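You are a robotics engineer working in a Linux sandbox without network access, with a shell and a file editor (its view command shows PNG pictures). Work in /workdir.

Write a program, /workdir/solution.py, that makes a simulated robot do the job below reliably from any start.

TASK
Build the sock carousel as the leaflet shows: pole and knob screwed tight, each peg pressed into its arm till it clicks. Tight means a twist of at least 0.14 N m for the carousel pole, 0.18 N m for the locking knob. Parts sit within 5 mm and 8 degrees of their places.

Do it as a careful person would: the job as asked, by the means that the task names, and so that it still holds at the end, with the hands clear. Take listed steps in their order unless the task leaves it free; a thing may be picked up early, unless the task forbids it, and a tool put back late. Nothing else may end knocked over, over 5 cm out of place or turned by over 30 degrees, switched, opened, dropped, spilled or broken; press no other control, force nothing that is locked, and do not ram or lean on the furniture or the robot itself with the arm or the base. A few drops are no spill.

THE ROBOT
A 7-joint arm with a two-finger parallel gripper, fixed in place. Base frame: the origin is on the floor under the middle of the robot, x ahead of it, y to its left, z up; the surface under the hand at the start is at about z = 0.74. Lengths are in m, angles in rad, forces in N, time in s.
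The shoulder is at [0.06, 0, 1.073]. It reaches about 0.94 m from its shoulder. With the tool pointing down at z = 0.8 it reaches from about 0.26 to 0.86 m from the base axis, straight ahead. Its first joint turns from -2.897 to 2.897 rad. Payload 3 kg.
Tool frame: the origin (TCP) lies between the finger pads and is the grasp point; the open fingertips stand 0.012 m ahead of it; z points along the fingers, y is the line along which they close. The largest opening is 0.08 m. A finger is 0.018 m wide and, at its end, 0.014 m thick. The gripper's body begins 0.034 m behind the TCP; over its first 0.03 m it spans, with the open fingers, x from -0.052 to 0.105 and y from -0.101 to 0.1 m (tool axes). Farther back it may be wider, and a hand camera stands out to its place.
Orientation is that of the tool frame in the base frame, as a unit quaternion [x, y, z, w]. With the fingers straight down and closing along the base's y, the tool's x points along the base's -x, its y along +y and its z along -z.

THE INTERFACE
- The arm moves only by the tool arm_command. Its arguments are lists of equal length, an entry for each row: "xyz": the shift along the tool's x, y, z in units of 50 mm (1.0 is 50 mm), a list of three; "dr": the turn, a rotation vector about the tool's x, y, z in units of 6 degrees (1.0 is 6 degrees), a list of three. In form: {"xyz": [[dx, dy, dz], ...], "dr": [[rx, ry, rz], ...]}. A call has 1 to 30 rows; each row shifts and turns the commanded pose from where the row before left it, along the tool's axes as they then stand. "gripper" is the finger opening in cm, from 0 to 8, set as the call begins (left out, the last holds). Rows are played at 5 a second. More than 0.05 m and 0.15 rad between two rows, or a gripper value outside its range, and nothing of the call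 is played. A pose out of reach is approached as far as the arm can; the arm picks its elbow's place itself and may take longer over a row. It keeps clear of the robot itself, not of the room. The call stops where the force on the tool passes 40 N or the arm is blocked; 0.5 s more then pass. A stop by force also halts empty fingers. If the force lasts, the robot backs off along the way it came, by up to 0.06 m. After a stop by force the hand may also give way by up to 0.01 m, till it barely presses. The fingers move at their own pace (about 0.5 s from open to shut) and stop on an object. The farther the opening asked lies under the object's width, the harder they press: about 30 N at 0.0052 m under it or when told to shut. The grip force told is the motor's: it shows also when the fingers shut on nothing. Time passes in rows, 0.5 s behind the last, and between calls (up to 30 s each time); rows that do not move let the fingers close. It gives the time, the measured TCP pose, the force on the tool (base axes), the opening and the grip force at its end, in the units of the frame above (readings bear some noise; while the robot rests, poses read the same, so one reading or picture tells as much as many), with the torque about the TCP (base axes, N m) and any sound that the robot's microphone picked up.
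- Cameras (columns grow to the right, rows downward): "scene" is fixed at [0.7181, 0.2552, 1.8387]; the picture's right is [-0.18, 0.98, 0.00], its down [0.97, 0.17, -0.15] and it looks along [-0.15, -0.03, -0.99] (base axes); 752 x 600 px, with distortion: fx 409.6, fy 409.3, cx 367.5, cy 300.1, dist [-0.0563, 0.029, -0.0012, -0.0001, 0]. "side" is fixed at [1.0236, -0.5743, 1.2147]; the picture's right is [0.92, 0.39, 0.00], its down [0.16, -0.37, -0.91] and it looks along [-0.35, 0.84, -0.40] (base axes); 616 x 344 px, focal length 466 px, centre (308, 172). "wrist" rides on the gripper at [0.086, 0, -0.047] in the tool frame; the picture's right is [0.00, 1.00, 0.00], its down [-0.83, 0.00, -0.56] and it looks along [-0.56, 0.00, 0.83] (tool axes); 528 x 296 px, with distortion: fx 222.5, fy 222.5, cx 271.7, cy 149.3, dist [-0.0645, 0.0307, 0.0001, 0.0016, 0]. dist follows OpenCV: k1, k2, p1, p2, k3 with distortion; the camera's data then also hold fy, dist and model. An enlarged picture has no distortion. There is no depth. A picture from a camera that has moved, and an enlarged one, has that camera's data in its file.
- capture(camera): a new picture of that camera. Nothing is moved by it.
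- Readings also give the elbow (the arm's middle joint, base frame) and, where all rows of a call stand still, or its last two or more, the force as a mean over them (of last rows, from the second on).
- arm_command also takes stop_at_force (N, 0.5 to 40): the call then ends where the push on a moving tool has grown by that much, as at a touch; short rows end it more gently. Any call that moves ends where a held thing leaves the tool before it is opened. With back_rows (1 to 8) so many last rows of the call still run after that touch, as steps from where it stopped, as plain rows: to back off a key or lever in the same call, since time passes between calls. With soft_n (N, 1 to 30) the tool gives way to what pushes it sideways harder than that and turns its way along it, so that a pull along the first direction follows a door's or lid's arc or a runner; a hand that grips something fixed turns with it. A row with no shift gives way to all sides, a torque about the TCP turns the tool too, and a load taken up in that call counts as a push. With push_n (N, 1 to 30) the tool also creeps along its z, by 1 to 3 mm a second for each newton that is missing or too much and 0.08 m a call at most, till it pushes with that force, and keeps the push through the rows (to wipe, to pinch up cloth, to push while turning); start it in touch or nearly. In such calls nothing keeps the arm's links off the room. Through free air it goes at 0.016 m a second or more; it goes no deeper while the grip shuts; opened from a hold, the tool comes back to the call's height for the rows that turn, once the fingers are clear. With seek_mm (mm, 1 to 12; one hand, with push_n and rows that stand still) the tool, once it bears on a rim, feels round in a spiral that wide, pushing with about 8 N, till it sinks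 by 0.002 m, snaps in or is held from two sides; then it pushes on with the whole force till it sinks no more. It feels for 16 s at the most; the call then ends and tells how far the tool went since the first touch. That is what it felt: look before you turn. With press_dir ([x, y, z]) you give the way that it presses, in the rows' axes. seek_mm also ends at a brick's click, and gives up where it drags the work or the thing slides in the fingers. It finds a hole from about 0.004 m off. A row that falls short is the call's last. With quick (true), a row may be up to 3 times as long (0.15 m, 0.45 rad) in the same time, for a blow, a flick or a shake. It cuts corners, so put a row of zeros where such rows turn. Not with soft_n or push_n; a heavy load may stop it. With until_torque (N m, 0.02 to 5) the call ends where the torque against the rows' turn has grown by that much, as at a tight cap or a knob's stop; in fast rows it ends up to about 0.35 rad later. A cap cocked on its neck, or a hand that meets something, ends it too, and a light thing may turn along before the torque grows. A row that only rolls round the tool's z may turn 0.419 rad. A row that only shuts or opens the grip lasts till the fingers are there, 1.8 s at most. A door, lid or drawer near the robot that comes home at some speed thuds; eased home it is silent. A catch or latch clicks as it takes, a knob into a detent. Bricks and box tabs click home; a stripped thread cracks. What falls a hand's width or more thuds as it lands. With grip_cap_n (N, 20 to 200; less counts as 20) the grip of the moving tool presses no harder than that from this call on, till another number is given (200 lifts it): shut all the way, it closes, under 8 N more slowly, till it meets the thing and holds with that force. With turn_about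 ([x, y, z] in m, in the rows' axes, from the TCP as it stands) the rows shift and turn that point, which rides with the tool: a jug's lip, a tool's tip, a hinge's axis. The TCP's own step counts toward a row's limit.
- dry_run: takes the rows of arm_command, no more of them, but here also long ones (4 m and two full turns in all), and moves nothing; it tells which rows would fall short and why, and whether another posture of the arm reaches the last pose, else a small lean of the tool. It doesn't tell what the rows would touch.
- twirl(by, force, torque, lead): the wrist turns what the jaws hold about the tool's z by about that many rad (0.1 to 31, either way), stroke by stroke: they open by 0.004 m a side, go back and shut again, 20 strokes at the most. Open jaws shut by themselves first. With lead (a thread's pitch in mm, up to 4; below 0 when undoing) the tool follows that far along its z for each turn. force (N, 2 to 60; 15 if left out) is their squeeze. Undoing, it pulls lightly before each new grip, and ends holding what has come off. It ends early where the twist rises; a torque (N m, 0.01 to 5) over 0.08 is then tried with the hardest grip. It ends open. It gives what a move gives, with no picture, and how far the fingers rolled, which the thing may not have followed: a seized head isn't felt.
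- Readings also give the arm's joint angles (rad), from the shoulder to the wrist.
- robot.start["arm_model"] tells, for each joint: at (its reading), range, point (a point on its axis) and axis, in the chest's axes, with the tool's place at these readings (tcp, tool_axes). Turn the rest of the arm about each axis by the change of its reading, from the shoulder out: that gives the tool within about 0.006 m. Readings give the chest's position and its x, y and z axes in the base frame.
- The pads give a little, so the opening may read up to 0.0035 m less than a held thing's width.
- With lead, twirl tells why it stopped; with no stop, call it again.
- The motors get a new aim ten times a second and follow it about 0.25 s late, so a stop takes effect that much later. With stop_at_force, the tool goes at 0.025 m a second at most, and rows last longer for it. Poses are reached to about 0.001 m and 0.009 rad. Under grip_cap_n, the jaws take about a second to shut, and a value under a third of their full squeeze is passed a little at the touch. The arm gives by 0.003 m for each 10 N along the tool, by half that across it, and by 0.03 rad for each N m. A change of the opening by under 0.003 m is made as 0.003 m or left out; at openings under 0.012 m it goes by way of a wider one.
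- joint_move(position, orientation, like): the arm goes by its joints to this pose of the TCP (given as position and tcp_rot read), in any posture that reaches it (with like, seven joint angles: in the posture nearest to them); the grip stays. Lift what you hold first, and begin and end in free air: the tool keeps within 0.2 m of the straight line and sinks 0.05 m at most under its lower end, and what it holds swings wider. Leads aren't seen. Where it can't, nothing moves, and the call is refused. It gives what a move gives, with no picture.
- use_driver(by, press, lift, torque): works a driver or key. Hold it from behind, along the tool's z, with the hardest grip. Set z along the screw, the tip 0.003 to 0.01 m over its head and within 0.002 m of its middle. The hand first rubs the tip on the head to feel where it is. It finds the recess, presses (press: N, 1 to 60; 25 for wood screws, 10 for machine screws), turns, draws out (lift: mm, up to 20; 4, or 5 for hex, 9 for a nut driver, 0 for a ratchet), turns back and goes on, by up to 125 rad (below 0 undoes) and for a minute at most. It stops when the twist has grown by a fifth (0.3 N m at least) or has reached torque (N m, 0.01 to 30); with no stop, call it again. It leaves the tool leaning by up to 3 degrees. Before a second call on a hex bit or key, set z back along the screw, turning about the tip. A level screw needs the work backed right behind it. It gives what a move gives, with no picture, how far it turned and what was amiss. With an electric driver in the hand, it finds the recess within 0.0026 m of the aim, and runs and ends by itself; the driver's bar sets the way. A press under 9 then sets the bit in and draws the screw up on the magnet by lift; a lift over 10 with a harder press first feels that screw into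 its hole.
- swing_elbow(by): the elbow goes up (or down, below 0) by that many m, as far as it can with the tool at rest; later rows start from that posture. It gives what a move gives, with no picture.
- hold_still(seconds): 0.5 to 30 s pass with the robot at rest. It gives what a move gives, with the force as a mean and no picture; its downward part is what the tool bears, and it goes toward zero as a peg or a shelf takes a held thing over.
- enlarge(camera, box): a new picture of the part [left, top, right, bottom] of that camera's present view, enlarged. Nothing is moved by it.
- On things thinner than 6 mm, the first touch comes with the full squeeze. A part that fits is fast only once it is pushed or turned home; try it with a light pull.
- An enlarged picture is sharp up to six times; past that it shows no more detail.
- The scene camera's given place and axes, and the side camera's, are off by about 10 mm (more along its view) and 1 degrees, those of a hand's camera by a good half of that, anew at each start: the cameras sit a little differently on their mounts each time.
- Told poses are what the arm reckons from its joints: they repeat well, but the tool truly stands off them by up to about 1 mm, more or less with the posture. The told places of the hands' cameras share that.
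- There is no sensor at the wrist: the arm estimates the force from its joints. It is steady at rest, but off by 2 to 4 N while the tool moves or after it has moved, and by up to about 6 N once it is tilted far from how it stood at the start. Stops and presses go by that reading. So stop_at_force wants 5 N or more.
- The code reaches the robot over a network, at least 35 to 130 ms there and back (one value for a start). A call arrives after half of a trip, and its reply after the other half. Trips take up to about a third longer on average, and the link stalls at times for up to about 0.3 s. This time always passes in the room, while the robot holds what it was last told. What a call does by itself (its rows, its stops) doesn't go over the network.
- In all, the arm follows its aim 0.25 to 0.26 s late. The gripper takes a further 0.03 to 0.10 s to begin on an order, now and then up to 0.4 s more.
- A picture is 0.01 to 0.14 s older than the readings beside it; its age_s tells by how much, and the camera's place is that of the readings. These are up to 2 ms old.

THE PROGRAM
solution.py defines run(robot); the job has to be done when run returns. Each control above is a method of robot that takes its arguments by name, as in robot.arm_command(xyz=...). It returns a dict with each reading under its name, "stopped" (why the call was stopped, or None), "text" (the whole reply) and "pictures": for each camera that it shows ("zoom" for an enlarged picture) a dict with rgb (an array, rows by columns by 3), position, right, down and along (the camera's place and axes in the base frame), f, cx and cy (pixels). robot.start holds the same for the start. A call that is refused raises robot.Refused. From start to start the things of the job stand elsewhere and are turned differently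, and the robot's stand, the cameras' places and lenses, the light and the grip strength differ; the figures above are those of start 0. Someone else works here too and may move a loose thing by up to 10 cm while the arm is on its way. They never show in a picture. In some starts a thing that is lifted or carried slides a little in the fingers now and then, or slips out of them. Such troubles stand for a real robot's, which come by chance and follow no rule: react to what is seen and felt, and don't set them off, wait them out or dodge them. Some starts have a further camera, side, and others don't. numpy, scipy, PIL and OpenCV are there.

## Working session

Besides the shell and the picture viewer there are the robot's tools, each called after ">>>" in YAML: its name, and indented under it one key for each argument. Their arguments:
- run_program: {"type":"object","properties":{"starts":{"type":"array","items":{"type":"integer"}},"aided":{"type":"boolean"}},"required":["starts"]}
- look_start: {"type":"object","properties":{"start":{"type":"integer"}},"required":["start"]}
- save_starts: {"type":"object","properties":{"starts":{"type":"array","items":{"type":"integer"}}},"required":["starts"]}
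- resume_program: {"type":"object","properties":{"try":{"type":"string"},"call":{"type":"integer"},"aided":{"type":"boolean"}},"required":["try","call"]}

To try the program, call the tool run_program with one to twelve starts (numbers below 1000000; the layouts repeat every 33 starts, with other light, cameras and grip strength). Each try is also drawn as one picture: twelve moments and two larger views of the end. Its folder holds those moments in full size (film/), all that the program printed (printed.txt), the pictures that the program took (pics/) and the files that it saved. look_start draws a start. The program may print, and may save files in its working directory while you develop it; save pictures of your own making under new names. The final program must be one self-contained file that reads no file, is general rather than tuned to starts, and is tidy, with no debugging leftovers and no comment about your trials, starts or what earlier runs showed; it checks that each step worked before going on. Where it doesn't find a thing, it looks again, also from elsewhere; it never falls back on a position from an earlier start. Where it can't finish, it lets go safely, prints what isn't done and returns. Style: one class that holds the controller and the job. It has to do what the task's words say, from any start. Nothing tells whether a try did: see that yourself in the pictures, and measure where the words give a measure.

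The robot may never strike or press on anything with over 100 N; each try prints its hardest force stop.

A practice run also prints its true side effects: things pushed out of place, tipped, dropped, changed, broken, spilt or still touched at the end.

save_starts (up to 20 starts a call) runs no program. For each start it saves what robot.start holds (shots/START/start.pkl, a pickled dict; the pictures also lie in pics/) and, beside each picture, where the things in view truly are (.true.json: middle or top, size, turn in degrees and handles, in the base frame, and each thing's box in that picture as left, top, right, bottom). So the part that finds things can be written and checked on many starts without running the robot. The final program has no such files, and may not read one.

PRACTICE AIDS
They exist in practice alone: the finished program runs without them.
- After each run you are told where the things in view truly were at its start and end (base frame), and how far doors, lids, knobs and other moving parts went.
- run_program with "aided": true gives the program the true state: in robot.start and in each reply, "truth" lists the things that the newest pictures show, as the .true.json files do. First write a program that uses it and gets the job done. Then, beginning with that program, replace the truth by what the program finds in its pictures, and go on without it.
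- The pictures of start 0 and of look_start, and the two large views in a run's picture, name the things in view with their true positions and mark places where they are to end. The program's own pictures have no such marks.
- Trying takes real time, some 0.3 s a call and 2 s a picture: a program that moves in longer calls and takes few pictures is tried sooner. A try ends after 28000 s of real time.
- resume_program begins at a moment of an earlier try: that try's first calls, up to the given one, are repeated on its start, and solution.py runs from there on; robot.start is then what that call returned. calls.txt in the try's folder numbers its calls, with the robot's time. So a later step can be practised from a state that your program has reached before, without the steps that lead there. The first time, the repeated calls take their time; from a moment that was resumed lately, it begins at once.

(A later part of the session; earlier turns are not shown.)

```bash
cd /workdir && ls && wc -l src/* && cat src/00_head.py src/10_geom.py src/20_kin.py src/30_shapes.py
```

```text
d.sh
data
dims.py
dset.py
ed.py
lib.py
lv.py
mk.sh
mont.py
ortho.py
pics
rect.py
res.sh
runs
s.sh
shots
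show.py
showlog.py
solution.py
src
start0
summ.py
t.py
t2.py
t3.py
t4.py
t5.py
t6.py
tc.py
v
x
   20 src/00_head.py
   77 src/10_geom.py
   67 src/20_kin.py
  112 src/30_shapes.py
  199 src/40_vision.py
  155 src/45_spot.py
   84 src/47_hand.py
  233 src/50_robot.py
  262 src/55_see.py
  216 src/60_plan.py
  333 src/70_job.py
    4 src/90_run.py
 1762 total
"""Builds the sock carousel: pole, hub, five arms, knob, five pegs.

Parts are found by their colours and measured by fitting their shapes to the edges in the pictures.
Grasps are chosen by a search that checks reach and clearance; every step is checked before the next.
"""
import itertools
from types import SimpleNamespace as Record

import cv2
import numpy as np
from scipy.optimize import least_squares
from scipy.spatial import ConvexHull, cKDTree
from scipy.spatial.transform import Rotation

MM = 0.001
DEG = np.pi / 180
X, Y, Z = np.eye(3)
TABLE = 0.74
TRAY_FLOOR = TABLE + 4 * MM


# ---------------------------------------------------------------- poses

def pose(position=(0, 0, 0), rotation=None):
    T = np.eye(4)
    T[:3, 3] = position
    if rotation is not None:
        T[:3, :3] = rotation
    return T


def inverse(T):
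    return pose(-T[:3, :3].T @ T[:3, 3], T[:3, :3].T)


def apply(T, points):
    return np.asarray(points) @ T[:3, :3].T + T[:3, 3]


def turn(rotation_vector):
    return Rotation.from_rotvec(rotation_vector).as_matrix()


def turn_between(A, B):
    """The rotation vector that takes pose A's axes to pose B's, in A's axes."""
    return Rotation.from_matrix(A[:3, :3].T @ B[:3, :3]).as_rotvec()


def about_z(angle):
    angle = np.asarray(angle, float)
    R = np.zeros(angle.shape + (3, 3))
    R[..., 0, 0] = R[..., 1, 1] = np.cos(angle)
    R[..., 1, 0] = np.sin(angle)
    R[..., 0, 1] = -R[..., 1, 0]
    R[..., 2, 2] = 1
    return R


def unit(vector):
    vector = np.asarray(vector, float)
    return vector / np.maximum(np.linalg.norm(vector, axis=-1, keepdims=True), 1e-12)


def heading(angle):
    return np.array([np.cos(angle), np.sin(angle), 0.0])


def bearing(vector):
    return np.arctan2(vector[1], vector[0])


def wrapped(angle, period=2 * np.pi):
    return (angle + period / 2) % period - period / 2


def angle_between(a, b):
    return np.arccos(np.clip(unit(a) @ unit(b), -1, 1))


def least_turn(a, b):
    """The smallest rotation that takes direction a to direction b."""
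    return turn(unit(np.cross(a, b)) * angle_between(a, b))


def shifted(T, shift):
    return pose(T[:3, 3] + shift, T[:3, :3])


def nudged(T, step):
    """T moved by step: a shift and a turn, both in T's own axes."""
    return T @ pose(step[:3], turn(step[3:6]))


def facing_down(azimuth, pitch=0.0, roll=0.0):
    """Tool axes with x towards azimuth; a positive pitch swings the fingers that way."""
    return about_z(azimuth) @ np.diag([1.0, -1.0, -1.0]) @ turn(pitch * Y) @ turn(roll * X)


# ---------------------------------------------------------------- the arm's kinematics

SHOULDER = np.array([0.06, 0.0, 1.073])
LINKS = [(0, 0, 0), (0, 0, -90), (0, 0.316, 90), (0.0825, 0, 90), (-0.0825, 0.384, -90), (0, 0, 90), (0.088, 0.207, 90)]
TWISTS = [turn(twist * DEG * X) for _, _, twist in LINKS]
JOINT_LOW = np.array([-2.862, -1.728, -2.862, 0.105, -2.862, -0.576, -3.648])
JOINT_HIGH = np.array([2.862, 1.728, 2.862, 3.037, 2.862, 3.124, 2.077])


def link_frames(joints):
    """Origin and axes of each link, the last being the tool's, for one or many postures."""
    angles = np.asarray(joints) * (1, 1, 1, -1, 1, -1, 1) + (0, 0, 0, 0, 0, np.pi, np.pi)
    p, R, frames = SHOULDER, np.eye(3), []
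    for k, (a, d, _) in enumerate(LINKS):
        p = p + R[..., 0] * a
        R = R @ TWISTS[k] @ about_z(angles[..., k])
        p = p + R[..., 2] * d
        frames.append((p, R))
    return frames


def postures(tools, count=48):
    """Elbow-up joint angles for each tool pose, over a sweep of the last joint; NaN where there are none."""
    R, p = tools[:, None, :3, :3], tools[:, None, :3, 3]
    q7 = np.linspace(JOINT_LOW[6], JOINT_HIGH[6], count)
    R6 = R @ about_z(-q7 - np.pi) @ TWISTS[6].T
    back = np.einsum('...ji,...j->...i', R6, SHOULDER - (p - 0.207 * R[..., 2] - 0.088 * R6[..., 0]))
    upper, fore = np.hypot(0.316, 0.0825), np.hypot(0.384, 0.0825)
    solutions = []
    with np.errstate(invalid='ignore'):
        q4 = np.arccos(((back ** 2).sum(-1) - upper ** 2 - fore ** 2) / (2 * upper * fore))
        q4 = q4 + np.arctan2(0.0825, 0.316) + np.arctan2(0.0825, 0.384)
        R34 = TWISTS[3] @ about_z(-q4)
        in_forearm = np.array([-0.0825, 0, -0.316]) @ R34 - (-0.0825, 0.384, 0)
        swing = np.arcsin(in_forearm[..., 1] / np.hypot(back[..., 0], back[..., 1]))
        for bend in (swing, np.pi - swing):
            bend = bend - np.arctan2(back[..., 1], back[..., 0])
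            R56 = TWISTS[5] @ about_z(bend)
            v = np.einsum('...ij,...j->...i', R56, back) * np.sign(in_forearm[..., :1])
            q5 = np.arctan2(-v[..., 1], v[..., 0])
            R3 = R6 @ np.swapaxes(R34 @ TWISTS[4] @ about_z(q5) @ R56, -1, -2)
            for s in (1, -1):
                solutions.append(np.stack([
                    np.arctan2(s * R3[..., 1, 2], s * R3[..., 0, 2]), s * np.arccos(np.clip(R3[..., 2, 2], -1, 1)),
                    np.arctan2(s * R3[..., 2, 1], -s * R3[..., 2, 0]), q4, q5,
                    wrapped(np.pi - bend - 1.3) + 1.3, q7 + 0 * q4], -1))
    return np.concatenate(solutions, 1)


def strain(joints):
    """How awkward postures are: near a stop or full stretch, or with the elbow swung out. Infinite if unfit."""
    room = np.minimum(joints - JOINT_LOW, JOINT_HIGH - joints)
    swing = joints[..., 2] * np.minimum(1, 0.4 + np.abs(joints[..., 1]))
    cost = (swing ** 2 + 0.15 * joints[..., 4] ** 2 + 30 * (np.maximum(0.3 - room, 0) ** 2).sum(-1)
            + 12 * np.maximum(0.9 - joints[..., 3], 0) ** 2 + 3 * np.minimum(joints[..., 1] + 0.3, 0) ** 2)
    fit = (room.min(-1) > 0.04) & (np.abs(joints[..., [2, 4]]) < (1.5, 1.9)).all(-1) & (joints[..., 3] > 0.55)
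    return np.where(fit, cost, np.inf)


def best_postures(tools, count=96):
    """The easiest posture for each tool pose, and its strain."""
    options = postures(np.asarray(tools).reshape(-1, 4, 4), count)
    cost = strain(options)
    pick = np.arange(len(cost)), cost.argmin(1)
    return options[pick], cost[pick]


# ---------------------------------------------------------------- shapes (given in mm, kept in m)

def circle(radius, z, centre=(0, 0), count=40):
    a = np.arange(count) * 2 * np.pi / count
    return np.stack([centre[0] + radius * np.cos(a), centre[1] + radius * np.sin(a), np.full(count, z)], 1)


def lathe(*profile, centre=(0, 0), count=40):
    return np.vstack([circle(radius, z, centre, count) for radius, z in profile])


def block(x, y, z):
    return np.array(list(itertools.product(x, y, z)), float)


def rim(points, closed=True):
    """Sharp edges round a face that looks up, the face lying to the left of their way."""
    points = np.array(points, float)
    edges = np.stack([points, np.roll(points, -1, 0)], 1)
    return edges if closed else edges[:-1]


def make_shape(colour, solids, rims=(), outlined=True, spacing=3.0, floor=-np.inf):
    """A body as a union of convex solids, with a cloud of points on its surface above floor."""
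    pieces, cloud = [], []
    for points in solids:
        hull = ConvexHull(points * MM)
        faces = np.unique(hull.equations.round(6), axis=0)
        corners = hull.points[hull.vertices]
        middle = corners.mean(0)
        pieces.append(Record(corners=corners, faces=faces, middle=middle,
                             radius=np.linalg.norm(corners - middle, axis=1).max()))
        for a, b, c in hull.points[hull.simplices]:
            n = int(max(np.linalg.norm(e) for e in (a - b, b - c, c - a)) / (0.7 * spacing * MM)) + 1
            i, j = np.triu_indices(n + 1)
            cloud.append(a + np.outer(i / n, b - a) + np.outer(1 - j / n, c - a))
    cloud = np.vstack(cloud)
    cloud = cloud[cloud[:, 2] > floor * MM]
    cloud = cloud[np.unique(np.floor(cloud / (spacing * MM)), axis=0, return_index=True)[1]]
    return Record(colour=colour, pieces=pieces, cloud=cloud, outlined=outlined,
                  corners=np.vstack([piece.corners for piece in pieces]),
                  rims=np.vstack(rims) * MM if len(rims) else np.zeros((0, 2, 3)))


def hub_shape():
    top = []
    slot = [(31.78, -3.76), (25.1, -3.76), (25.1, -7.25), (14.6, -7.25), (14.6, 7.25), (25.1, 7.25), (25.1, 3.76)]
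    arc = [(32 * np.cos(a), 32 * np.sin(a)) for a in np.linspace(6.75, 65.25, 13)[:-1] * DEG]
    for k in range(5):
        top += [about_z(k * 72 * DEG) @ (x, y, 27) for x, y in slot + arc]
    return make_shape('blue', [lathe((32, 0), (32, 27)), lathe((12, 27), (12, 39), (11, 40))],
                      [rim(top), rim(circle(6.22, 40)[::-1]), rim(circle(11.05, 40))], outlined=False)


def arm_shape():
    """The arm's origin lies on the hub's axis, level with the arm's underside."""
    ring = circle(13.6, 10, (RING_RADIUS / MM, 0))
    web = np.vstack([block((24.7, 49.5), (-3.5, 3.5), (0, 22)), block((125,), (-3.5, 3.5), (0, 10))])
    side = [(24.7, 6.9, 22), (24.7, 3.5, 22), (49.5, 3.5, 22), (124, 3.5, 10.2)]
    top = side[::-1] + [(15, 6.9, 22), (15, -6.9, 22)] + [(x, -y, z) for x, y, z in side]
    return make_shape('white', [block((15, 24.7), (-6.9, 6.9), (0, 22)), web, np.vstack([ring, ring * (1, 1, 0)])],
                      [rim(top, False), rim(np.roll(ring, -22, 0)[:37], False),
                       rim(circle(8, 10, (RING_RADIUS / MM, 0))[::-1])], outlined=False)


def tray_shape(half_width, with_rack):
    x, y = half_width, 150
    solids = [block((-x, x), (-y, y), (0, 4))]
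    for side in (1, -1):
        solids += [block((side * x, side * (x - 3)), (-y, y), (4, 12)), block((-x, x), (side * y, side * (y - 3)), (4, 12))]
    if not with_rack:
        return make_shape('green', solids, floor=4.5)
    near, far = RACK_LINE - 11.8, RACK_LINE + 11.8
    solids += [block((-117, 117), (near, far), (47.5, 54)), lathe((4, 4), (4, 14), centre=(70, 105), count=8)]
    solids += [block((side * 117, side * 113.4), (near, far), (4, 47.5)) for side in (1, -1)]
    rims = [rim([(-117, near, 54), (117, near, 54), (117, far, 54), (-117, far, 54)])]
    rims += [rim(circle(8, 54, (x, RACK_LINE), 16)[::-1]) for x in RACK_HOLES]
    return make_shape('green', solids, rims, floor=4.5)


def leaflet_shape():
    face = np.vstack([block((-210, 210), (-96.5, -93), (0,)), block((-210, 210), (39, 42.5), (265,))])
    return make_shape('white', [face], spacing=8)


def finger_solids(opening, side):
    """One finger in the tool's axes, for an opening in mm."""
    tip = block((-8.8, 8.8), (0, 14), (-6, 12))
    pad = block((-8.8, 8.8), (0, 9), (-16, -6))
    shank = np.vstack([block((-10.5, 10.5), (7, 15), (-6,)), block((-10.5, 10.5), (13, 26.5), (-24, -35))])
    return [(points + (0, opening / 2, 0)) * (1, side, 1) for points in (tip, pad, shank)]


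RING_RADIUS = 137.4 * MM
RACK_LINE, RACK_HOLES = -104.8, (-100, -50, 0, 50, 100)
SHAPES = {
    'arm tray': tray_shape(110, False),
    'peg tray': tray_shape(124.6, True),
    'leaflet': leaflet_shape(),
    'foot': make_shape('white', [lathe((80, 0), (80, 10), (78, 12), (20, 20), count=90), lathe((19, 20), (14.1, 30)),
                                 lathe((4, 30), (4, 41), (3, 42))], [rim(circle(14.1, 30)), rim(circle(3, 42))], spacing=5),
    'pole': make_shape('white', [lathe((13, 0), (13, 16), (11, 19)), lathe((11, 19), (11, 111)),
                                 lathe((11, 111), (16, 117), (16, 121.3)), lathe((6, 121.3), (6, 161.3)),
                                 lathe((4, 161.3), (4, 171), (3, 172))]),
    'hub': hub_shape(),
    'arm': arm_shape(),
    'knob': make_shape('pink', [lathe((30.3, 0), (30.3, 2.3), (19, 6)), lathe((19, 6), (19, 25.5), (17.2, 28), (9, 31), (1, 32))]),
    'peg': make_shape('pink', [lathe((11, 46.5), (11, 55.8), (10.3, 57), (6, 59.4), (1, 60)), lathe((7.6, 35.5), (7.6, 46.5)),
                               np.vstack([block((-5.8, 5.8), (-4, 4), (10.6, 35.5)), block((-3.6, 3.6), (-4, 4), (0,))])]),
}
```

```bash
cd /workdir && cat src/47_hand.py src/50_robot.py
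```

```text
# ---------------------------------------------------------------- the hand and its grasps

# Boxes (x, x, y, y, z, z in mm) in the tool's axes, mirrored in y. Those of the palm carry a small margin.
PALM = np.reshape([(-25, 25, 0, 104, -50, -33.2), (-34, 34, 0, 104, -104, -48), (-54, 0, 0, 20, -88, -38),
                   (0, 108, 0, 26, -104, -33.2), (-50, 50, 0, 50, -240, -104)], (-1, 3, 2)) * MM
FINGER = np.reshape([(-8.8, 8.8, 0, 14, -6, 12), (-10.5, 10.5, 0, 20, -15, -6), (-10.5, 10.5, 0, 26.5, -34, -15)], (-1, 3, 2)) * MM
RELEASE, RETREAT = 10 * MM, 45 * MM
# Where parts are gripped: the point and the width in mm, and a cost.
SITES = {
    'pole': [((0, 0, 152), 12, 0), ((0, 0, 95), 22, 0.2), ((0, 0, 80), 22, 0.1), ((0, 0, 62), 22, 0.1),
             ((0, 0, 45), 22, 0.4), ((0, 0, 28), 22, 0.8), ((0, 0, 137), 12, 0.6)],
    'hub': [((0, 0, 35), 24, 0), ((0, 0, 17), 64, 0.8)],
    'arm': [((50, 0, 14), 7, 0), ((70, 0, 11), 7, 0.7), ((95, 0, 9), 7, 1.2)],
    'knob': [((0, 0, 19), 38, 0)],
    'peg': [((0, 0, 52), 22, 0), ((0, 0, 37), 15.2, 1.0), ((0, 0, 24), 11, 1.2), ((0, 0, 10), 9, 1.6)],
}


def backed(tool, distance=RETREAT):
    return tool @ pose(-distance * Z)


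def hand_distance(points, opening, cap):
    """How near points, given in the tool's axes, come to the hand: below zero inside it, and cap at most."""
    points, gap = np.column_stack([points[:, 0], np.abs(points[:, 1]), points[:, 2]]), cap
    for boxes in (*PALM[:, None], FINGER + [[0], [opening / 2], [0]]):
        (x0, y0, z0), (x1, y1, z1) = boxes[..., 0].min(0) - cap, boxes[..., 1].max(0) + cap
        near = points[(points[:, 2] > z0) & (points[:, 2] < z1) & (points[:, 1] < y1) & (points[:, 0] > x0) & (points[:, 0] < x1), None]
        if len(near):
            beyond = np.maximum(boxes[..., 0] - near, near - boxes[..., 1])
            gap = min(gap, (np.linalg.norm(np.maximum(beyond, 0), axis=2) + np.minimum(beyond.max(2), 0)).min())
    return gap


def hand_corners(opening):
    corners = np.vstack([block(*box) for box in (*PALM, *FINGER + [[0], [opening / 2], [0]])])
    return np.vstack([corners, corners * (1, -1, 1)])


def make_grasps(kind, T):
    """Tool poses that close on a part at pose T, with the part's width, its width and pose once gripped, and a cost.

    A lying peg may also be taken askew or end to end. Such a rough grasp only serves to move it.
    """
    lying, racked = abs(T[2, 2]) < 0.9, kind == 'peg' and T[2, 2] > 0.9
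    along = T[:3, 2] if lying and kind != 'arm' else T[:3, 0]
    skews = range(0, 360, 180 if kind == 'arm' or lying and kind == 'pole' else 15)
    slants = np.arange(-67.5, 68, 7.5) if lying else np.arange(-90, 91, 15)
    cloud, rows = apply(T, SHAPES[kind].cloud), []
    for (site, width, cost), skew in itertools.product(SITES[kind], skews):
        point, width, azimuth, gripped = apply(T, np.array(site) * MM), width * MM, bearing(along) + skew * DEG, T
        askew, shut = wrapped(skew, 180) if lying else 0, width
        if askew:
            across = (cloud - point) @ about_z(azimuth)
            span = across[np.abs(across[:, 0]) < 10 * MM, 1]
            point, width, cost = point + (span.max() + span.min()) / 2 * heading(azimuth + np.pi / 2), np.ptp(span), cost / 2 + 1 + abs(askew) / 90
            if abs(askew) < 55:
                gripped = pose(point, about_z(askew * DEG)) @ pose(-apply(T, np.array(site) * MM)) @ T
            else:
                shut, cost = width, cost + 0.1 * abs(90 - abs(askew))
        cost += 8 * np.linalg.norm((point - cloud.mean(0))[:2])
        for lean in (0, -10, 10) if askew else (0, -6, 6, -12, 12) if lying or kind == 'arm' else (0,):
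            leaning = turn(lean * DEG * heading(azimuth))
            axes = leaning @ facing_down(azimuth) @ turn(np.outer(slants * DEG, Y))
            if kind == 'arm':
                gripped = pose(point, leaning) @ pose(-point) @ T
            rows += [(pose(point + back * MM * (Z if racked else -R[:, 2]), R), width, shut, gripped, bool(askew),
                      cost + 0.004 * back ** 2 + 0.05 * abs(lean) * (kind == 'arm')) for R in axes for back in (0, 3, 6, 8.5, 10)]
    return Record(**dict(zip(('tools', 'widths', 'shut', 'gripped', 'rough', 'costs'), map(np.array, zip(*rows)))))


def awkwardness(tools):
    """A cost for tool poses that slant or whose jaws are not level. Infinite if unfit or plainly out of reach."""
    slant, lean = np.arccos(np.clip(-tools[:, 2, 2], -1, 1)), np.abs(tools[:, 2, 1])
    wrist = tools[:, :3, 3] - 0.207 * tools[:, :3, 2] - SHOULDER
    along = (wrist * tools[:, :3, 2]).sum(1)
    stretch = np.hypot(along, np.linalg.norm(wrist - along[:, None] * tools[:, :3, 2], axis=1) - 0.088)
    return np.where((slant < 95 * DEG) & (lean < 0.35) & (stretch < 0.72), 0.5 * slant ** 2 + 8 * lean ** 2, np.inf)


def tightness(gap):
    return 0.15 * max(0, 5 - gap / MM)


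# ---------------------------------------------------------------- the job

FIXTURES = ('peg tray', 'arm tray', 'leaflet', 'foot')
PART_COUNTS = {'pole': 1, 'hub': 1, 'arm': 5, 'knob': 1, 'peg': 5}
SEARCH_ORDER = ('hub', 'knob', 'peg', 'arm', 'pole')
THREAD_PITCH, THREAD_TURNS = 1.25, {'pole': 4, 'knob': 6}
LEAST_GAP = 0.5 * MM
HUB_YAW = 44 * DEG  # from straight away from the robot to a slot
# How each part goes on: onto what, where it is let go in that thing's axes, how far it goes in before that,
# the point of it that goes in first, and in how many turns about its axis it may stand.
JOINS = {kind: Record(base=base, seat=np.array(seat) * MM, depth=depth * MM, nose=np.array(nose) * MM, spins=spins)
         for kind, base, seat, depth, nose, spins in (
             ('pole', 'foot', (0, 0, 35), 7, (0, 0, 0), 24), ('hub', 'pole', (0, 0, 121.3), 50.7, (0, 0, 0), 5),
             ('arm', 'hub', (0, 0, 5), 22, (20, 0, 0), 1), ('knob', 'hub', (0, 0, 33.5), 17.2, (0, 0, 0), 24),
             ('peg', 'arm', (RING_RADIUS / MM, 0, -22), 32, (0, 0, 0), 24))}


class CarouselBuilder:
    """Drives the robot through the leaflet's steps. A step that goes wrong raises RuntimeError and is tried again."""

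    def __init__(self, robot):
        self.robot = robot
        self.things = []
        self.sockets = []
        self.held = None
        self.clicks = 0
        self.searches = 0
        self.failures = 0
        self.chance = np.random.default_rng(0)
        self.last_seen = None
        self.camera_error = np.eye(4)
        self.note(robot.start)
        self.aim = self.tool
        self.wide = make_view(robot.start['pictures']['wrist'])
        self.mount = inverse(self.tool) @ self.wide.told

    # ------------------------------------------------------------ what is known

    def note(self, reply):
        self.reply = reply
        self.tool = pose(reply['position'], Rotation.from_quat(reply['tcp_rot']).as_matrix())
        self.joints = np.array(reply['joint angles'])
        self.clicks += any('snap' in line or 'click' in line for line in reply['text'].splitlines() if 'heard' in line)
        if self.held:
            self.held.pose = self.tool @ self.held.in_hand
        return reply

    def known(self, kind, attached=None):
        return [thing for thing in self.things if thing.kind == kind and attached in (None, thing.attached)]

    def others(self, *things):
        return [other for other in self.things if not any(other is thing for thing in things)]

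    def carousel(self):
        return [thing for thing in self.things if thing.attached]

    def forget(self, thing):
        self.things = self.others(thing)
        self.last_seen = self.middle(thing)

    @staticmethod
    def middle(thing):
        return apply(thing.pose, SHAPES[thing.kind].cloud.mean(0))

    def whim(self, count):
        """Random costs that grow with each failure in a row, so that a step is tried in another way."""
        return 0.3 * min(self.failures, 6) * self.chance.random(count)

    def ground(self, points):
        """The height of the table, a tray's floor or the foot under points; infinite out of the workspace."""
        distance = np.linalg.norm(points[:, :2], axis=1)
        height = np.where((distance > 0.22) & (distance < 1.25), TABLE, np.inf)
        for tray in self.known('arm tray') + self.known('peg tray'):
            inside = np.abs(apply(inverse(tray.pose), points)[:, :2]) < SHAPES[tray.kind].corners.max(0)[:2]
            height[inside.all(1)] = TRAY_FLOOR
        for foot in self.known('foot'):
            distance = np.linalg.norm(points[:, :2] - foot.pose[:2, 3], axis=1)
            height = np.where(distance < 0.08, TABLE + np.interp(distance, (0.02, 0.08), (0.02, 0.012)), height)
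        return height

    def obstacles(self, things=None, around=None):
        """The things' surface points as a search tree; given a point, only those that matter near it."""
        points = np.vstack([np.zeros((1, 3))] + [apply(thing.pose, SHAPES[thing.kind].cloud)
                                                 for thing in (self.things if things is None else things) if thing is not self.held])
        if around is not None:
            points = points[(np.linalg.norm(points - around, axis=1) < 0.28) | (points[:, 2] > TABLE + 0.1) | (points[:, 2] == 0)]
        return cKDTree(points)

    @staticmethod
    def room(tool, opening, obstacles, joints=None, cap=5 * MM):
        """The least gap, up to cap, between the hand (and, given the joints, the arm) and the obstacles."""
        gap = hand_distance((obstacles.data - tool[:3, 3]) @ tool[:3, :3], opening, cap)
        if joints is not None:
            frames = link_frames(joints)
            balls = np.linspace(frames[3][0], frames[5][0], 5)
            gap = min(gap, obstacles.query(balls)[0].min() - 0.09, balls[:, 2].min() - TABLE - 0.1)
        return gap

    def load(self):
        """Points of the held part in the tool's axes."""
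        return apply(self.held.in_hand, SHAPES[self.held.kind].cloud[::8]) if self.held else np.zeros((1, 3))

    def leeway(self, tool, obstacles, joints):
        """The least gap, up to 3 cm, between the robot with its load and the obstacles."""
        return min(self.room(tool, self.reply['opening'], obstacles, joints, 0.03), obstacles.query(apply(tool, self.load()))[0].min())

    def above_ground(self, tools, points):
        """For each tool pose, the height over the ground of the lowest of the points that ride with it."""
        placed = points @ tools[:, :3, :3].transpose(0, 2, 1) + tools[:, None, :3, 3]
        ground = np.minimum(self.ground(placed.reshape(-1, 3)), TABLE + 0.02).reshape(placed.shape[:2])
        return (placed[..., 2] - ground).min(1)

    # ------------------------------------------------------------ moving

    def command(self, shifts=((0, 0, 0),), turns=((0, 0, 0),), **options):
        reply = self.robot.arm_command(xyz=(np.array(shifts) / 0.05).tolist(), dr=(np.array(turns) / (6 * DEG)).tolist(), **options)
        self.note(reply)
        if reply['stopped'] or 'push_n' in options:
            self.aim = self.tool
        if self.held and reply['opening'] < 2.5 * MM:
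            lost, self.held = self.held, None
            self.forget(lost)
            raise RuntimeError(f'the {lost.kind} is not in the fingers')
        return reply

    def follow(self, path, step=0.045, swing=0.14, **options):
        """Plays straight moves through the poses. Returns whether the last was reached without a stop."""
        shifts, turns, start = [], [], self.aim
        for goal in path:
            shift, spin = goal[:3, 3] - start[:3, 3], turn_between(start, goal)
            count = int(max(np.linalg.norm(shift) / step, np.linalg.norm(spin) / swing)) + 1
            shifts += [shift @ start[:3, :3] @ turn(spin * k / count) / count for k in range(count)]
            turns += [spin / count] * count
            start = goal
        self.aim = start
        for k in range(0, len(shifts), 30):
            if self.command(shifts[k:k + 30], turns[k:k + 30], **options)['stopped']:
                return False
        if np.linalg.norm(self.tool[:3, 3] - start[:3, 3]) > 8 * MM or np.linalg.norm(turn_between(self.tool, start)) > 3 * DEG:
            self.aim = self.tool
            return False
        return True

    def move(self, *path, **options):
        if not self.follow(path, **options):
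            raise RuntimeError('the hand was stopped on its way')

    def trim(self):
        """In free air, corrects the aim by half its gap to the measured pose; the other half is taken for friction."""
        self.aim = nudged(self.aim, 0.5 * np.append(apply(inverse(self.aim), self.tool[:3, 3]), turn_between(self.aim, self.tool)))

    def settle(self, goal, tolerance=0.35 * MM):
        """Moves to goal through free air and takes out what the arm's friction leaves of the way."""
        for _ in range(4):
            self.move(goal)
            self.trim()
            if np.linalg.norm(goal[:2, 3] - self.tool[:2, 3]) < tolerance:
                break

    def grip(self, opening):
        if abs(min(opening, 0.08) - self.reply['opening']) > MM:
            self.command(gripper=100 * min(opening, 0.08))

    def route(self, goal, height):
        """A way to goal that crosses over at no less than height, as tool poses with their postures."""
        ends = [shifted(T, max(0, height - T[2, 3]) * Z) for T in (self.aim, goal)]
        (first, last), costs = best_postures(ends)
        if np.isinf(costs[1]):
            return None
        options = postures(ends[0][None], 200)[0]
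        first = options[np.nanargmin(np.nan_to_num(((options - self.joints) ** 2).sum(1), nan=99))]
        if np.isnan(first).any():
            return None
        count = int(np.abs(last - first).max() / 0.06) + 2
        sweep = np.linspace(first, last, count)
        way = [(pose(p, R), q) for p, R, q in zip(*link_frames(sweep)[-1], sweep)]
        rises = [[(shifted(T, lift * Z), None) for lift in np.arange(0, height - T[2, 3], 0.02)] for T in (self.aim, goal)]
        return rises[0] + way + rises[1][::-1] + [(goal, None)]

    def travel(self, goal):
        """Goes to goal by the lowest way that keeps the hand, the arm and what is held clear of everything."""
        self.raise_elbow()
        obstacles, riding, best = self.obstacles(), np.vstack([self.load(), hand_corners(self.reply['opening'])]), None
        for height in TABLE + np.array([0, 0.12, 0.18, 0.24, 0.3, 0.36, 0.44]):
            way = self.route(goal, height)
            if way is None:
                continue
            tools = np.array([T for T, _ in way])
            gaps = np.minimum([self.leeway(T, obstacles, q) for T, q in way], self.above_ground(tools, riding) / 1.5)
            across = np.array([q is not None for _, q in way])
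            away = np.linalg.norm(tools[:, None, :3, 3] - tools[[0, -1], :3, 3], axis=2)
            wanted = np.minimum(np.where(across, 0.025, 0.004), (gaps[[0, -1]] - 1.5 * MM + 0.3 * away).min(1))
            lack = (wanted - gaps).max()
            if best is None or lack < best[0]:
                best = lack, tools, across
            if lack <= 0:
                break
        if best is None or best[0] > 15 * MM:
            raise RuntimeError('there is no free way for the hand')
        _, tools, across = best
        crossing = tools[across]
        if self.follow([crossing[0], *self.thinned(crossing), goal]):
            return self.trim()
        if self.reply['stopped'] and 'force' in self.reply['stopped']:
            raise RuntimeError('the hand met something')
        self.follow([shifted(self.aim, max(0, TABLE + 0.4 - self.aim[2, 3]) * Z)])
        self.jump(shifted(goal, max(0, TABLE + 0.38 - goal[2, 3]) * Z))
        self.move(goal)

    @staticmethod
    def thinned(path):
        """As few of the poses as keep each step within about one row."""
        kept = [path[0]]
        for here, after in zip(path[1:-1], path[2:]):
            if np.linalg.norm(after[:3, 3] - kept[-1][:3, 3]) > 0.044 or np.linalg.norm(turn_between(kept[-1], after)) > 0.135:
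                kept.append(here)
        return kept[1:] + [path[-1]]

    def jump(self, goal):
        joints, cost = best_postures(goal)
        if np.isinf(cost[0]):
            raise RuntimeError('that pose is out of reach')
        self.note(self.robot.joint_move(position=goal[:3, 3].tolist(), like=joints[0].tolist(),
                                        orientation=Rotation.from_matrix(goal[:3, :3]).as_quat().tolist()))
        self.aim = goal

    def raise_elbow(self):
        """Brings the elbow back up where turning the wrist has swung it out."""
        if abs(self.joints[2] - best_postures(self.aim)[0][0, 2]) > 0.7:
            self.note(self.robot.swing_elbow(by=0.3))
            self.aim = self.tool
```

```bash
cd /workdir && cat src/60_plan.py
```

```text
    # ------------------------------------------------------------ planning

    def clearance(self, path, opening, obstacles, joints=None):
        """The hand's least gap along straight moves through the poses; the check ends at the first touch."""
        gap = self.room(path[0], opening, obstacles, joints)
        for start, end in zip(path, path[1:]):
            way = end[:3, 3] - start[:3, 3]
            for part in np.linspace(0, 1, int(np.linalg.norm(way) / (8 * MM)) + 2)[1:]:
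                if gap < LEAST_GAP:
                    return gap
                gap = min(gap, self.room(shifted(end, (part - 1) * way), opening, obstacles))
        return gap

    def easiest(self, paths, opening, obstacles, extra=0.0):
        """The cost and the index of the path (a list of tool poses) with the least strain and slant that is clear."""
        paths, best = np.array(paths), (np.inf, None)
        costs = awkwardness(paths[:, 0]) + extra + self.whim(len(paths))
        costs[self.above_ground(paths[:, 0], hand_corners(opening)) < LEAST_GAP] = np.inf
        usable = np.flatnonzero(np.isfinite(costs))
        if not len(usable):
            return best
        joints, strains = best_postures(paths[usable], 64)
        joints, costs = joints.reshape(len(usable), -1, 7), costs[usable] + strains.reshape(len(usable), -1).max(1)
        costs[np.abs(np.diff(joints[..., 6], axis=1)).max(1, initial=0) > 1.5] = np.inf
        for k in np.argsort(costs):
            if costs[k] >= best[0]:
                break
            gap = self.clearance(paths[usable[k]], opening, obstacles, joints[k, 0])
            if gap >= LEAST_GAP and costs[k] + tightness(gap) < best[0]:
                best = costs[k] + tightness(gap), usable[k]
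        return best

    @staticmethod
    def seat(socket):
        """The pose in which a part is let go in the socket."""
        if socket.base is None:
            return socket.seat
        T = socket.base.pose @ socket.seat
        return pose(T[:3, 3], about_z(bearing(T[:3, 0])))

    def placing(self, in_hand, width, socket, obstacles):
        """The best way to bring a part that is held like that into the socket, or None."""
        seats = [self.seat(socket) @ pose(rotation=about_z(2 * np.pi * k / socket.spins)) for k in range(socket.spins)]
        drops = np.zeros(len(seats)) if socket.base else np.array([0, 3, 7]) * MM
        seats = seats if socket.base else [shifted(seats[0], drop * Z) for drop in drops]
        tools = np.array(seats) @ inverse(in_hand)
        paths = [[T, backed(T), T, shifted(T, (socket.depth + 15 * MM) * Z)] for T in tools]
        cost, k = self.easiest(paths, min(width + RELEASE, 0.08), obstacles, 200 * drops)
        if k is None:
            return None
        if socket.base:
            nose = apply(inverse(self.mount) @ in_hand, JOINS[socket.kind].nose - [0 * Z, 10 * MM * Z])
            cost += 1.5 * np.any(np.abs(pixels(self.wide, nose) - self.wide.size / 2) > self.wide.size / 2 - 10)
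        return Record(cost=cost + socket.cost, socket=socket, tool=tools[k], seat=seats[k])

    def grasps(self, thing, neighbours):
        """The grasps of a thing that keep off the ground, cheapest first, with what it takes to check them further."""
        grasps = make_grasps(thing.kind, thing.pose)
        tools, costs = grasps.tools, grasps.costs + awkwardness(grasps.tools) + 0.4 * len(thing.misses)
        costs += np.minimum(0.4, 5 * np.linalg.norm(tools[:, :2, 3] - self.aim[:2, 3], axis=1))
        costs += 0.06 * (3 - np.einsum('nij,ij->n', tools[:, :3, :3], self.aim[:3, :3]))
        for miss in thing.misses:
            costs += (np.einsum('nij,ij->n', tools[:, :3, :3], miss[:3, :3]) > 2.9) & (np.abs(tools - miss)[:, :3, 3].max(1) < 8 * MM)
        for width in np.unique(grasps.widths):
            some = np.flatnonzero((grasps.widths == width) & np.isfinite(costs))
            costs[some[self.above_ground(tools[some], hand_corners(width + 5 * MM)) < LEAST_GAP]] = np.inf
        grasps.beside = self.obstacles(neighbours, thing.pose[:3, 3])
        others, top = grasps.beside.data, apply(thing.pose, SHAPES[thing.kind].corners)[:, 2].max()
        grasps.thing, grasps.costs, grasps.order = thing, costs, np.argsort(costs)[:np.isfinite(costs).sum()]
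        grasps.around = self.obstacles([thing, *neighbours], thing.pose[:3, 3])
        grasps.overhead = cKDTree(np.vstack([others[others[:, 2] > top + 4 * MM], np.zeros(3)]))
        grasps.strains, grasps.ways = {}, {}
        return grasps

    def grasp_strain(self, grasps, k):
        """The arm's strain in a grasp; infinite if the hand has no room there, open or shut."""
        if k not in grasps.strains:
            tool, opening, grasps.strains[k] = grasps.tools[k], grasps.widths[k] + 5 * MM, np.inf
            if opening < 0.08 and self.room(tool, opening, grasps.around) >= LEAST_GAP:
                gap = self.room(tool, opening - 6 * MM, grasps.beside)
                (joints,), (cost,) = best_postures(tool, 64)
                if np.isfinite(cost) and min(gap, self.room(tool, opening, grasps.around, joints)) >= LEAST_GAP:
                    grasps.strains[k] = cost + tightness(gap)
        return grasps.strains[k]

    def way_out(self, grasps, k):
        """The best clear path from a grasp up into the open, which also serves to get there; or None."""
        thing, tool, best = grasps.thing, grasps.tools[k], None
        ahead, exits = unit(np.cross(tool[:3, 1], Z)), [(0, [0.06 * Z])]
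        if thing.kind == 'peg' and thing.pose[2, 2] > 0.9:
            exits += [(0.6 + abs(side), [0.052 * Z, side * ahead]) for side in (0.03, -0.03, 0.06, -0.06)]
        else:
            exits += [(0.3, [-0.04 * tool[:3, 2], 0.04 * Z])] * int(-0.99 < tool[2, 2] < -0.5)
            exits += [(0.6 + abs(side), [rise * Z, side * ahead, 0.06 * Z])
                      for side in (0.025, -0.025, 0.05, -0.05, 0.08, -0.08) for rise in (0.003, 0.011)]
        load = apply(grasps.gripped[k], SHAPES[thing.kind].cloud[::4])
        for cost, steps in exits:
            if best and cost >= best.cost:
                break
            offsets = np.cumsum([np.zeros(3), *steps, 0.08 * Z], axis=0)
            swept = np.vstack([np.linspace(a, b, 12) for a, b in zip(offsets, offsets[1:])])
            path = [shifted(tool, offset) for offset in offsets]
            if grasps.overhead.query(load + swept[:, None], distance_upper_bound=4 * MM)[0].min() < 4 * MM:
                continue
            for spare, penalty in ((5, 0.7), (9, 0.25), (14, 0)):
                opening = min(grasps.widths[k] + spare * MM, 0.08)
                gap = self.clearance(path, opening, grasps.around)
                if min(gap, self.above_ground(tool[None], hand_corners(opening))[0]) < LEAST_GAP:
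                    break
                if (not best or cost + penalty + tightness(gap) < best.cost) and np.isfinite(best_postures(path[:-1], 64)[1]).all():
                    best = Record(cost=cost + penalty + tightness(gap), path=path[:-1], opening=opening)
        return best

    def best_plan(self, choices, sockets, placings, bound=12):
        """The cheapest of the things' grasps that leads to one of the sockets; placings keeps what was worked out."""
        best, least = None, min((socket.cost for socket in sockets), default=np.inf)
        for grasps in choices:
            obstacles = self.obstacles(self.others(grasps.thing))
            for k in grasps.order:
                if grasps.costs[k] + least >= bound:
                    break
                if grasps.rough[k] and sockets[0].base or grasps.costs[k] + self.grasp_strain(grasps, k) + least >= bound:
                    continue
                in_hand, cost = inverse(grasps.tools[k]) @ grasps.gripped[k], grasps.costs[k] + grasps.strains[k]
                for socket in sockets:
                    held = np.append(20 * in_hand[:3, 2 if socket.spins > 5 else 0:3], 250 * in_hand[:3, 3])
                    key = id(socket), tuple(np.rint(held).astype(int))
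                    if cost + socket.cost >= bound:
                        continue
                    if key not in placings:
                        placings[key] = self.placing(in_hand, grasps.widths[k], socket, obstacles)
                    if not placings[key] or cost + placings[key].cost >= bound:
                        continue
                    if k not in grasps.ways:
                        grasps.ways[k] = self.way_out(grasps, k)
                    way = grasps.ways[k]
                    if way and cost + placings[key].cost + way.cost < bound:
                        bound = cost + placings[key].cost + way.cost
                        best = Record(cost=bound, thing=grasps.thing, width=grasps.shut[k],
                                      in_hand=in_hand, opening=way.opening, path=way.path, socket=socket)
        return best

    def open_sockets(self, kind):
        """The sockets that wait for such a part, the farthest first."""
        waiting = [socket for socket in self.sockets if socket.kind == kind]
        return sorted(waiting, key=lambda socket: -np.linalg.norm(apply(self.seat(socket), 0.05 * X)[:2]))

    def resting_places(self, thing, placings):
        """Free places to put a part down on, turned so that a new grasp takes it to the carousel."""
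        fixed = [other for other in self.things if other.kind in ('foot', 'peg tray', 'arm tray')]
        outline = ConvexHull(np.vstack([apply(other.pose, SHAPES[other.kind].corners)[:, :2] for other in fixed]))
        spots = np.stack(np.meshgrid(*np.linspace(outline.min_bound, outline.max_bound, 60).T, [TABLE]), -1).reshape(-1, 3)
        spots[:, 2] = self.ground(spots)
        spots = spots[spots[:, 2] <= TRAY_FLOOR]
        neighbours, cloud, places = self.others(thing), SHAPES[thing.kind].cloud, []
        points = self.obstacles(neighbours).data
        taken, tall = cKDTree(points[::2, :2]), cKDTree(points[points[:, 2] > TABLE + 0.03, :2])
        worth = 0.4 * np.minimum(tall.query(spots[:, :2])[0], 0.15) - 0.02 * np.linalg.norm(spots - thing.pose[:3, 3], axis=1)
        worth -= 0.15 * np.abs(np.linalg.norm(spots[:, :2], axis=1) - 0.66)
        for yaw in np.arange(0, 360, 30) * DEG:
            turned = pose(rotation=about_z(yaw)) @ STANCES[thing.kind][0].rest
            covers = spots[:, None, :2] + apply(turned, cloud[::len(cloud) // 40])[:, :2]
            space = np.minimum(taken.query(covers, distance_upper_bound=0.05)[0].min(1), 0.05)
            inside = (covers @ outline.equations[:, :2].T + outline.equations[:, 2]).max((1, 2)) < 0
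            merit = np.where(inside & (space > 8 * MM), worth + space, -np.inf)
            part = Record(kind=thing.kind, pose=shifted(turned, spots[merit.argmax()]), misses=[])
            plan = merit.max() > -1 and self.best_plan([self.grasps(part, neighbours)], self.open_sockets(thing.kind), placings, 6)
            if plan:
                places.append(Record(kind=thing.kind, base=None, seat=shifted(part.pose, 1.5 * MM * Z), depth=0.03, spins=1, cost=plan.cost))
        return sorted(places, key=lambda place: place.cost)

    def plan(self, kind):
        """Chooses a part and a grasp: one that leads straight to a socket, or else to a place for a new grasp."""
        self.search(kind)
        loose, placings = self.known(kind, False), {}
        choices = [self.grasps(thing, self.others(thing)) for thing in loose]
        direct = None
        for socket in self.open_sockets(kind):
            direct = self.best_plan(choices, [socket], placings, direct.cost if direct else 12) or direct
            if direct and (direct.cost < 3.2 or kind == 'peg' and direct.thing.pose[2, 2] > 0.9):
                return direct
        places = [place for place in self.resting_places(loose[0], placings) if not direct or place.cost < direct.cost - 1.5]
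        plan = self.best_plan(choices, places, placings) or direct
        if not plan:  # lying pegs that are in the way can be shoved aside
            firm = [other for other in self.things if other.kind != 'peg' or other.pose[2, 2] > 0.9]
            plan = self.best_plan([self.grasps(thing, [other for other in firm if other is not thing]) for thing in loose], places, placings)
        return plan or self.shove(loose[self.failures % len(loose)])

    def shove(self, thing):
        """A plan to push a part that no grasp reaches towards open ground, with the shut fingertips."""
        cloud, strokes, best = apply(thing.pose, SHAPES[thing.kind].cloud[::3]), [], Record(cost=np.inf)
        obstacles, around = (self.obstacles(things, thing.pose[:3, 3]) for things in (self.others(thing), self.things))
        low = cKDTree(obstacles.data[obstacles.data[:, 2] < TABLE + 0.1, :2])
        for angle, length in itertools.product(np.arange(0, 360, 15) * DEG, (0.02, 0.045)):
            swept = cloud + np.linspace(0.01, length, 6)[:, None, None] * heading(angle)
            blocked = np.isfinite(obstacles.query(swept, distance_upper_bound=2 * MM)[0]).mean(1).sum()
            cost = 10 * blocked - 150 * np.minimum(low.query(swept[-1, :, :2])[0], 0.03).mean() + self.whim(1)[0]
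            strokes += [(cost + site_cost + 0.05 * abs(aside), angle, length, site, aside)
                        for site, _, site_cost in SITES[thing.kind] for aside in (0, 9, -9)]
        for cost, angle, length, site, aside in sorted(strokes):
            if cost >= best.cost:
                break
            point = apply(thing.pose, np.array(site) * MM) + aside * MM * heading(angle + np.pi / 2)
            lane = (cloud - point) @ about_z(angle)
            point += heading(angle) * (lane[np.abs(lane[:, 1]) < 14 * MM, 0].min() - 19 * MM)
            tools = [pose(point + rise * MM * Z, facing_down(angle + skew * DEG, pitch * DEG))
                     for rise in (9, 15) for skew in range(0, 360, 45) for pitch in (0, 20, -20, 40, -40)]
            paths = [[shifted(T, (length + 8 * MM) * heading(angle)), T, backed(T, 0.06)] for T in tools]
            extra, k = self.easiest(paths, 0, obstacles, [0 if self.room(T, 0, around) > MM else np.inf for T in tools])
            if cost + extra < best.cost:
                best = Record(cost=cost + extra, thing=thing, path=paths[k], opening=0, socket=None)
        if np.isinf(best.cost) or thing.kind in ('peg', 'pole') and thing.pose[2, 2] > 0.9:
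            self.forget(thing)
            raise RuntimeError(f'the hand does not get at the {thing.kind}')
        return best
```

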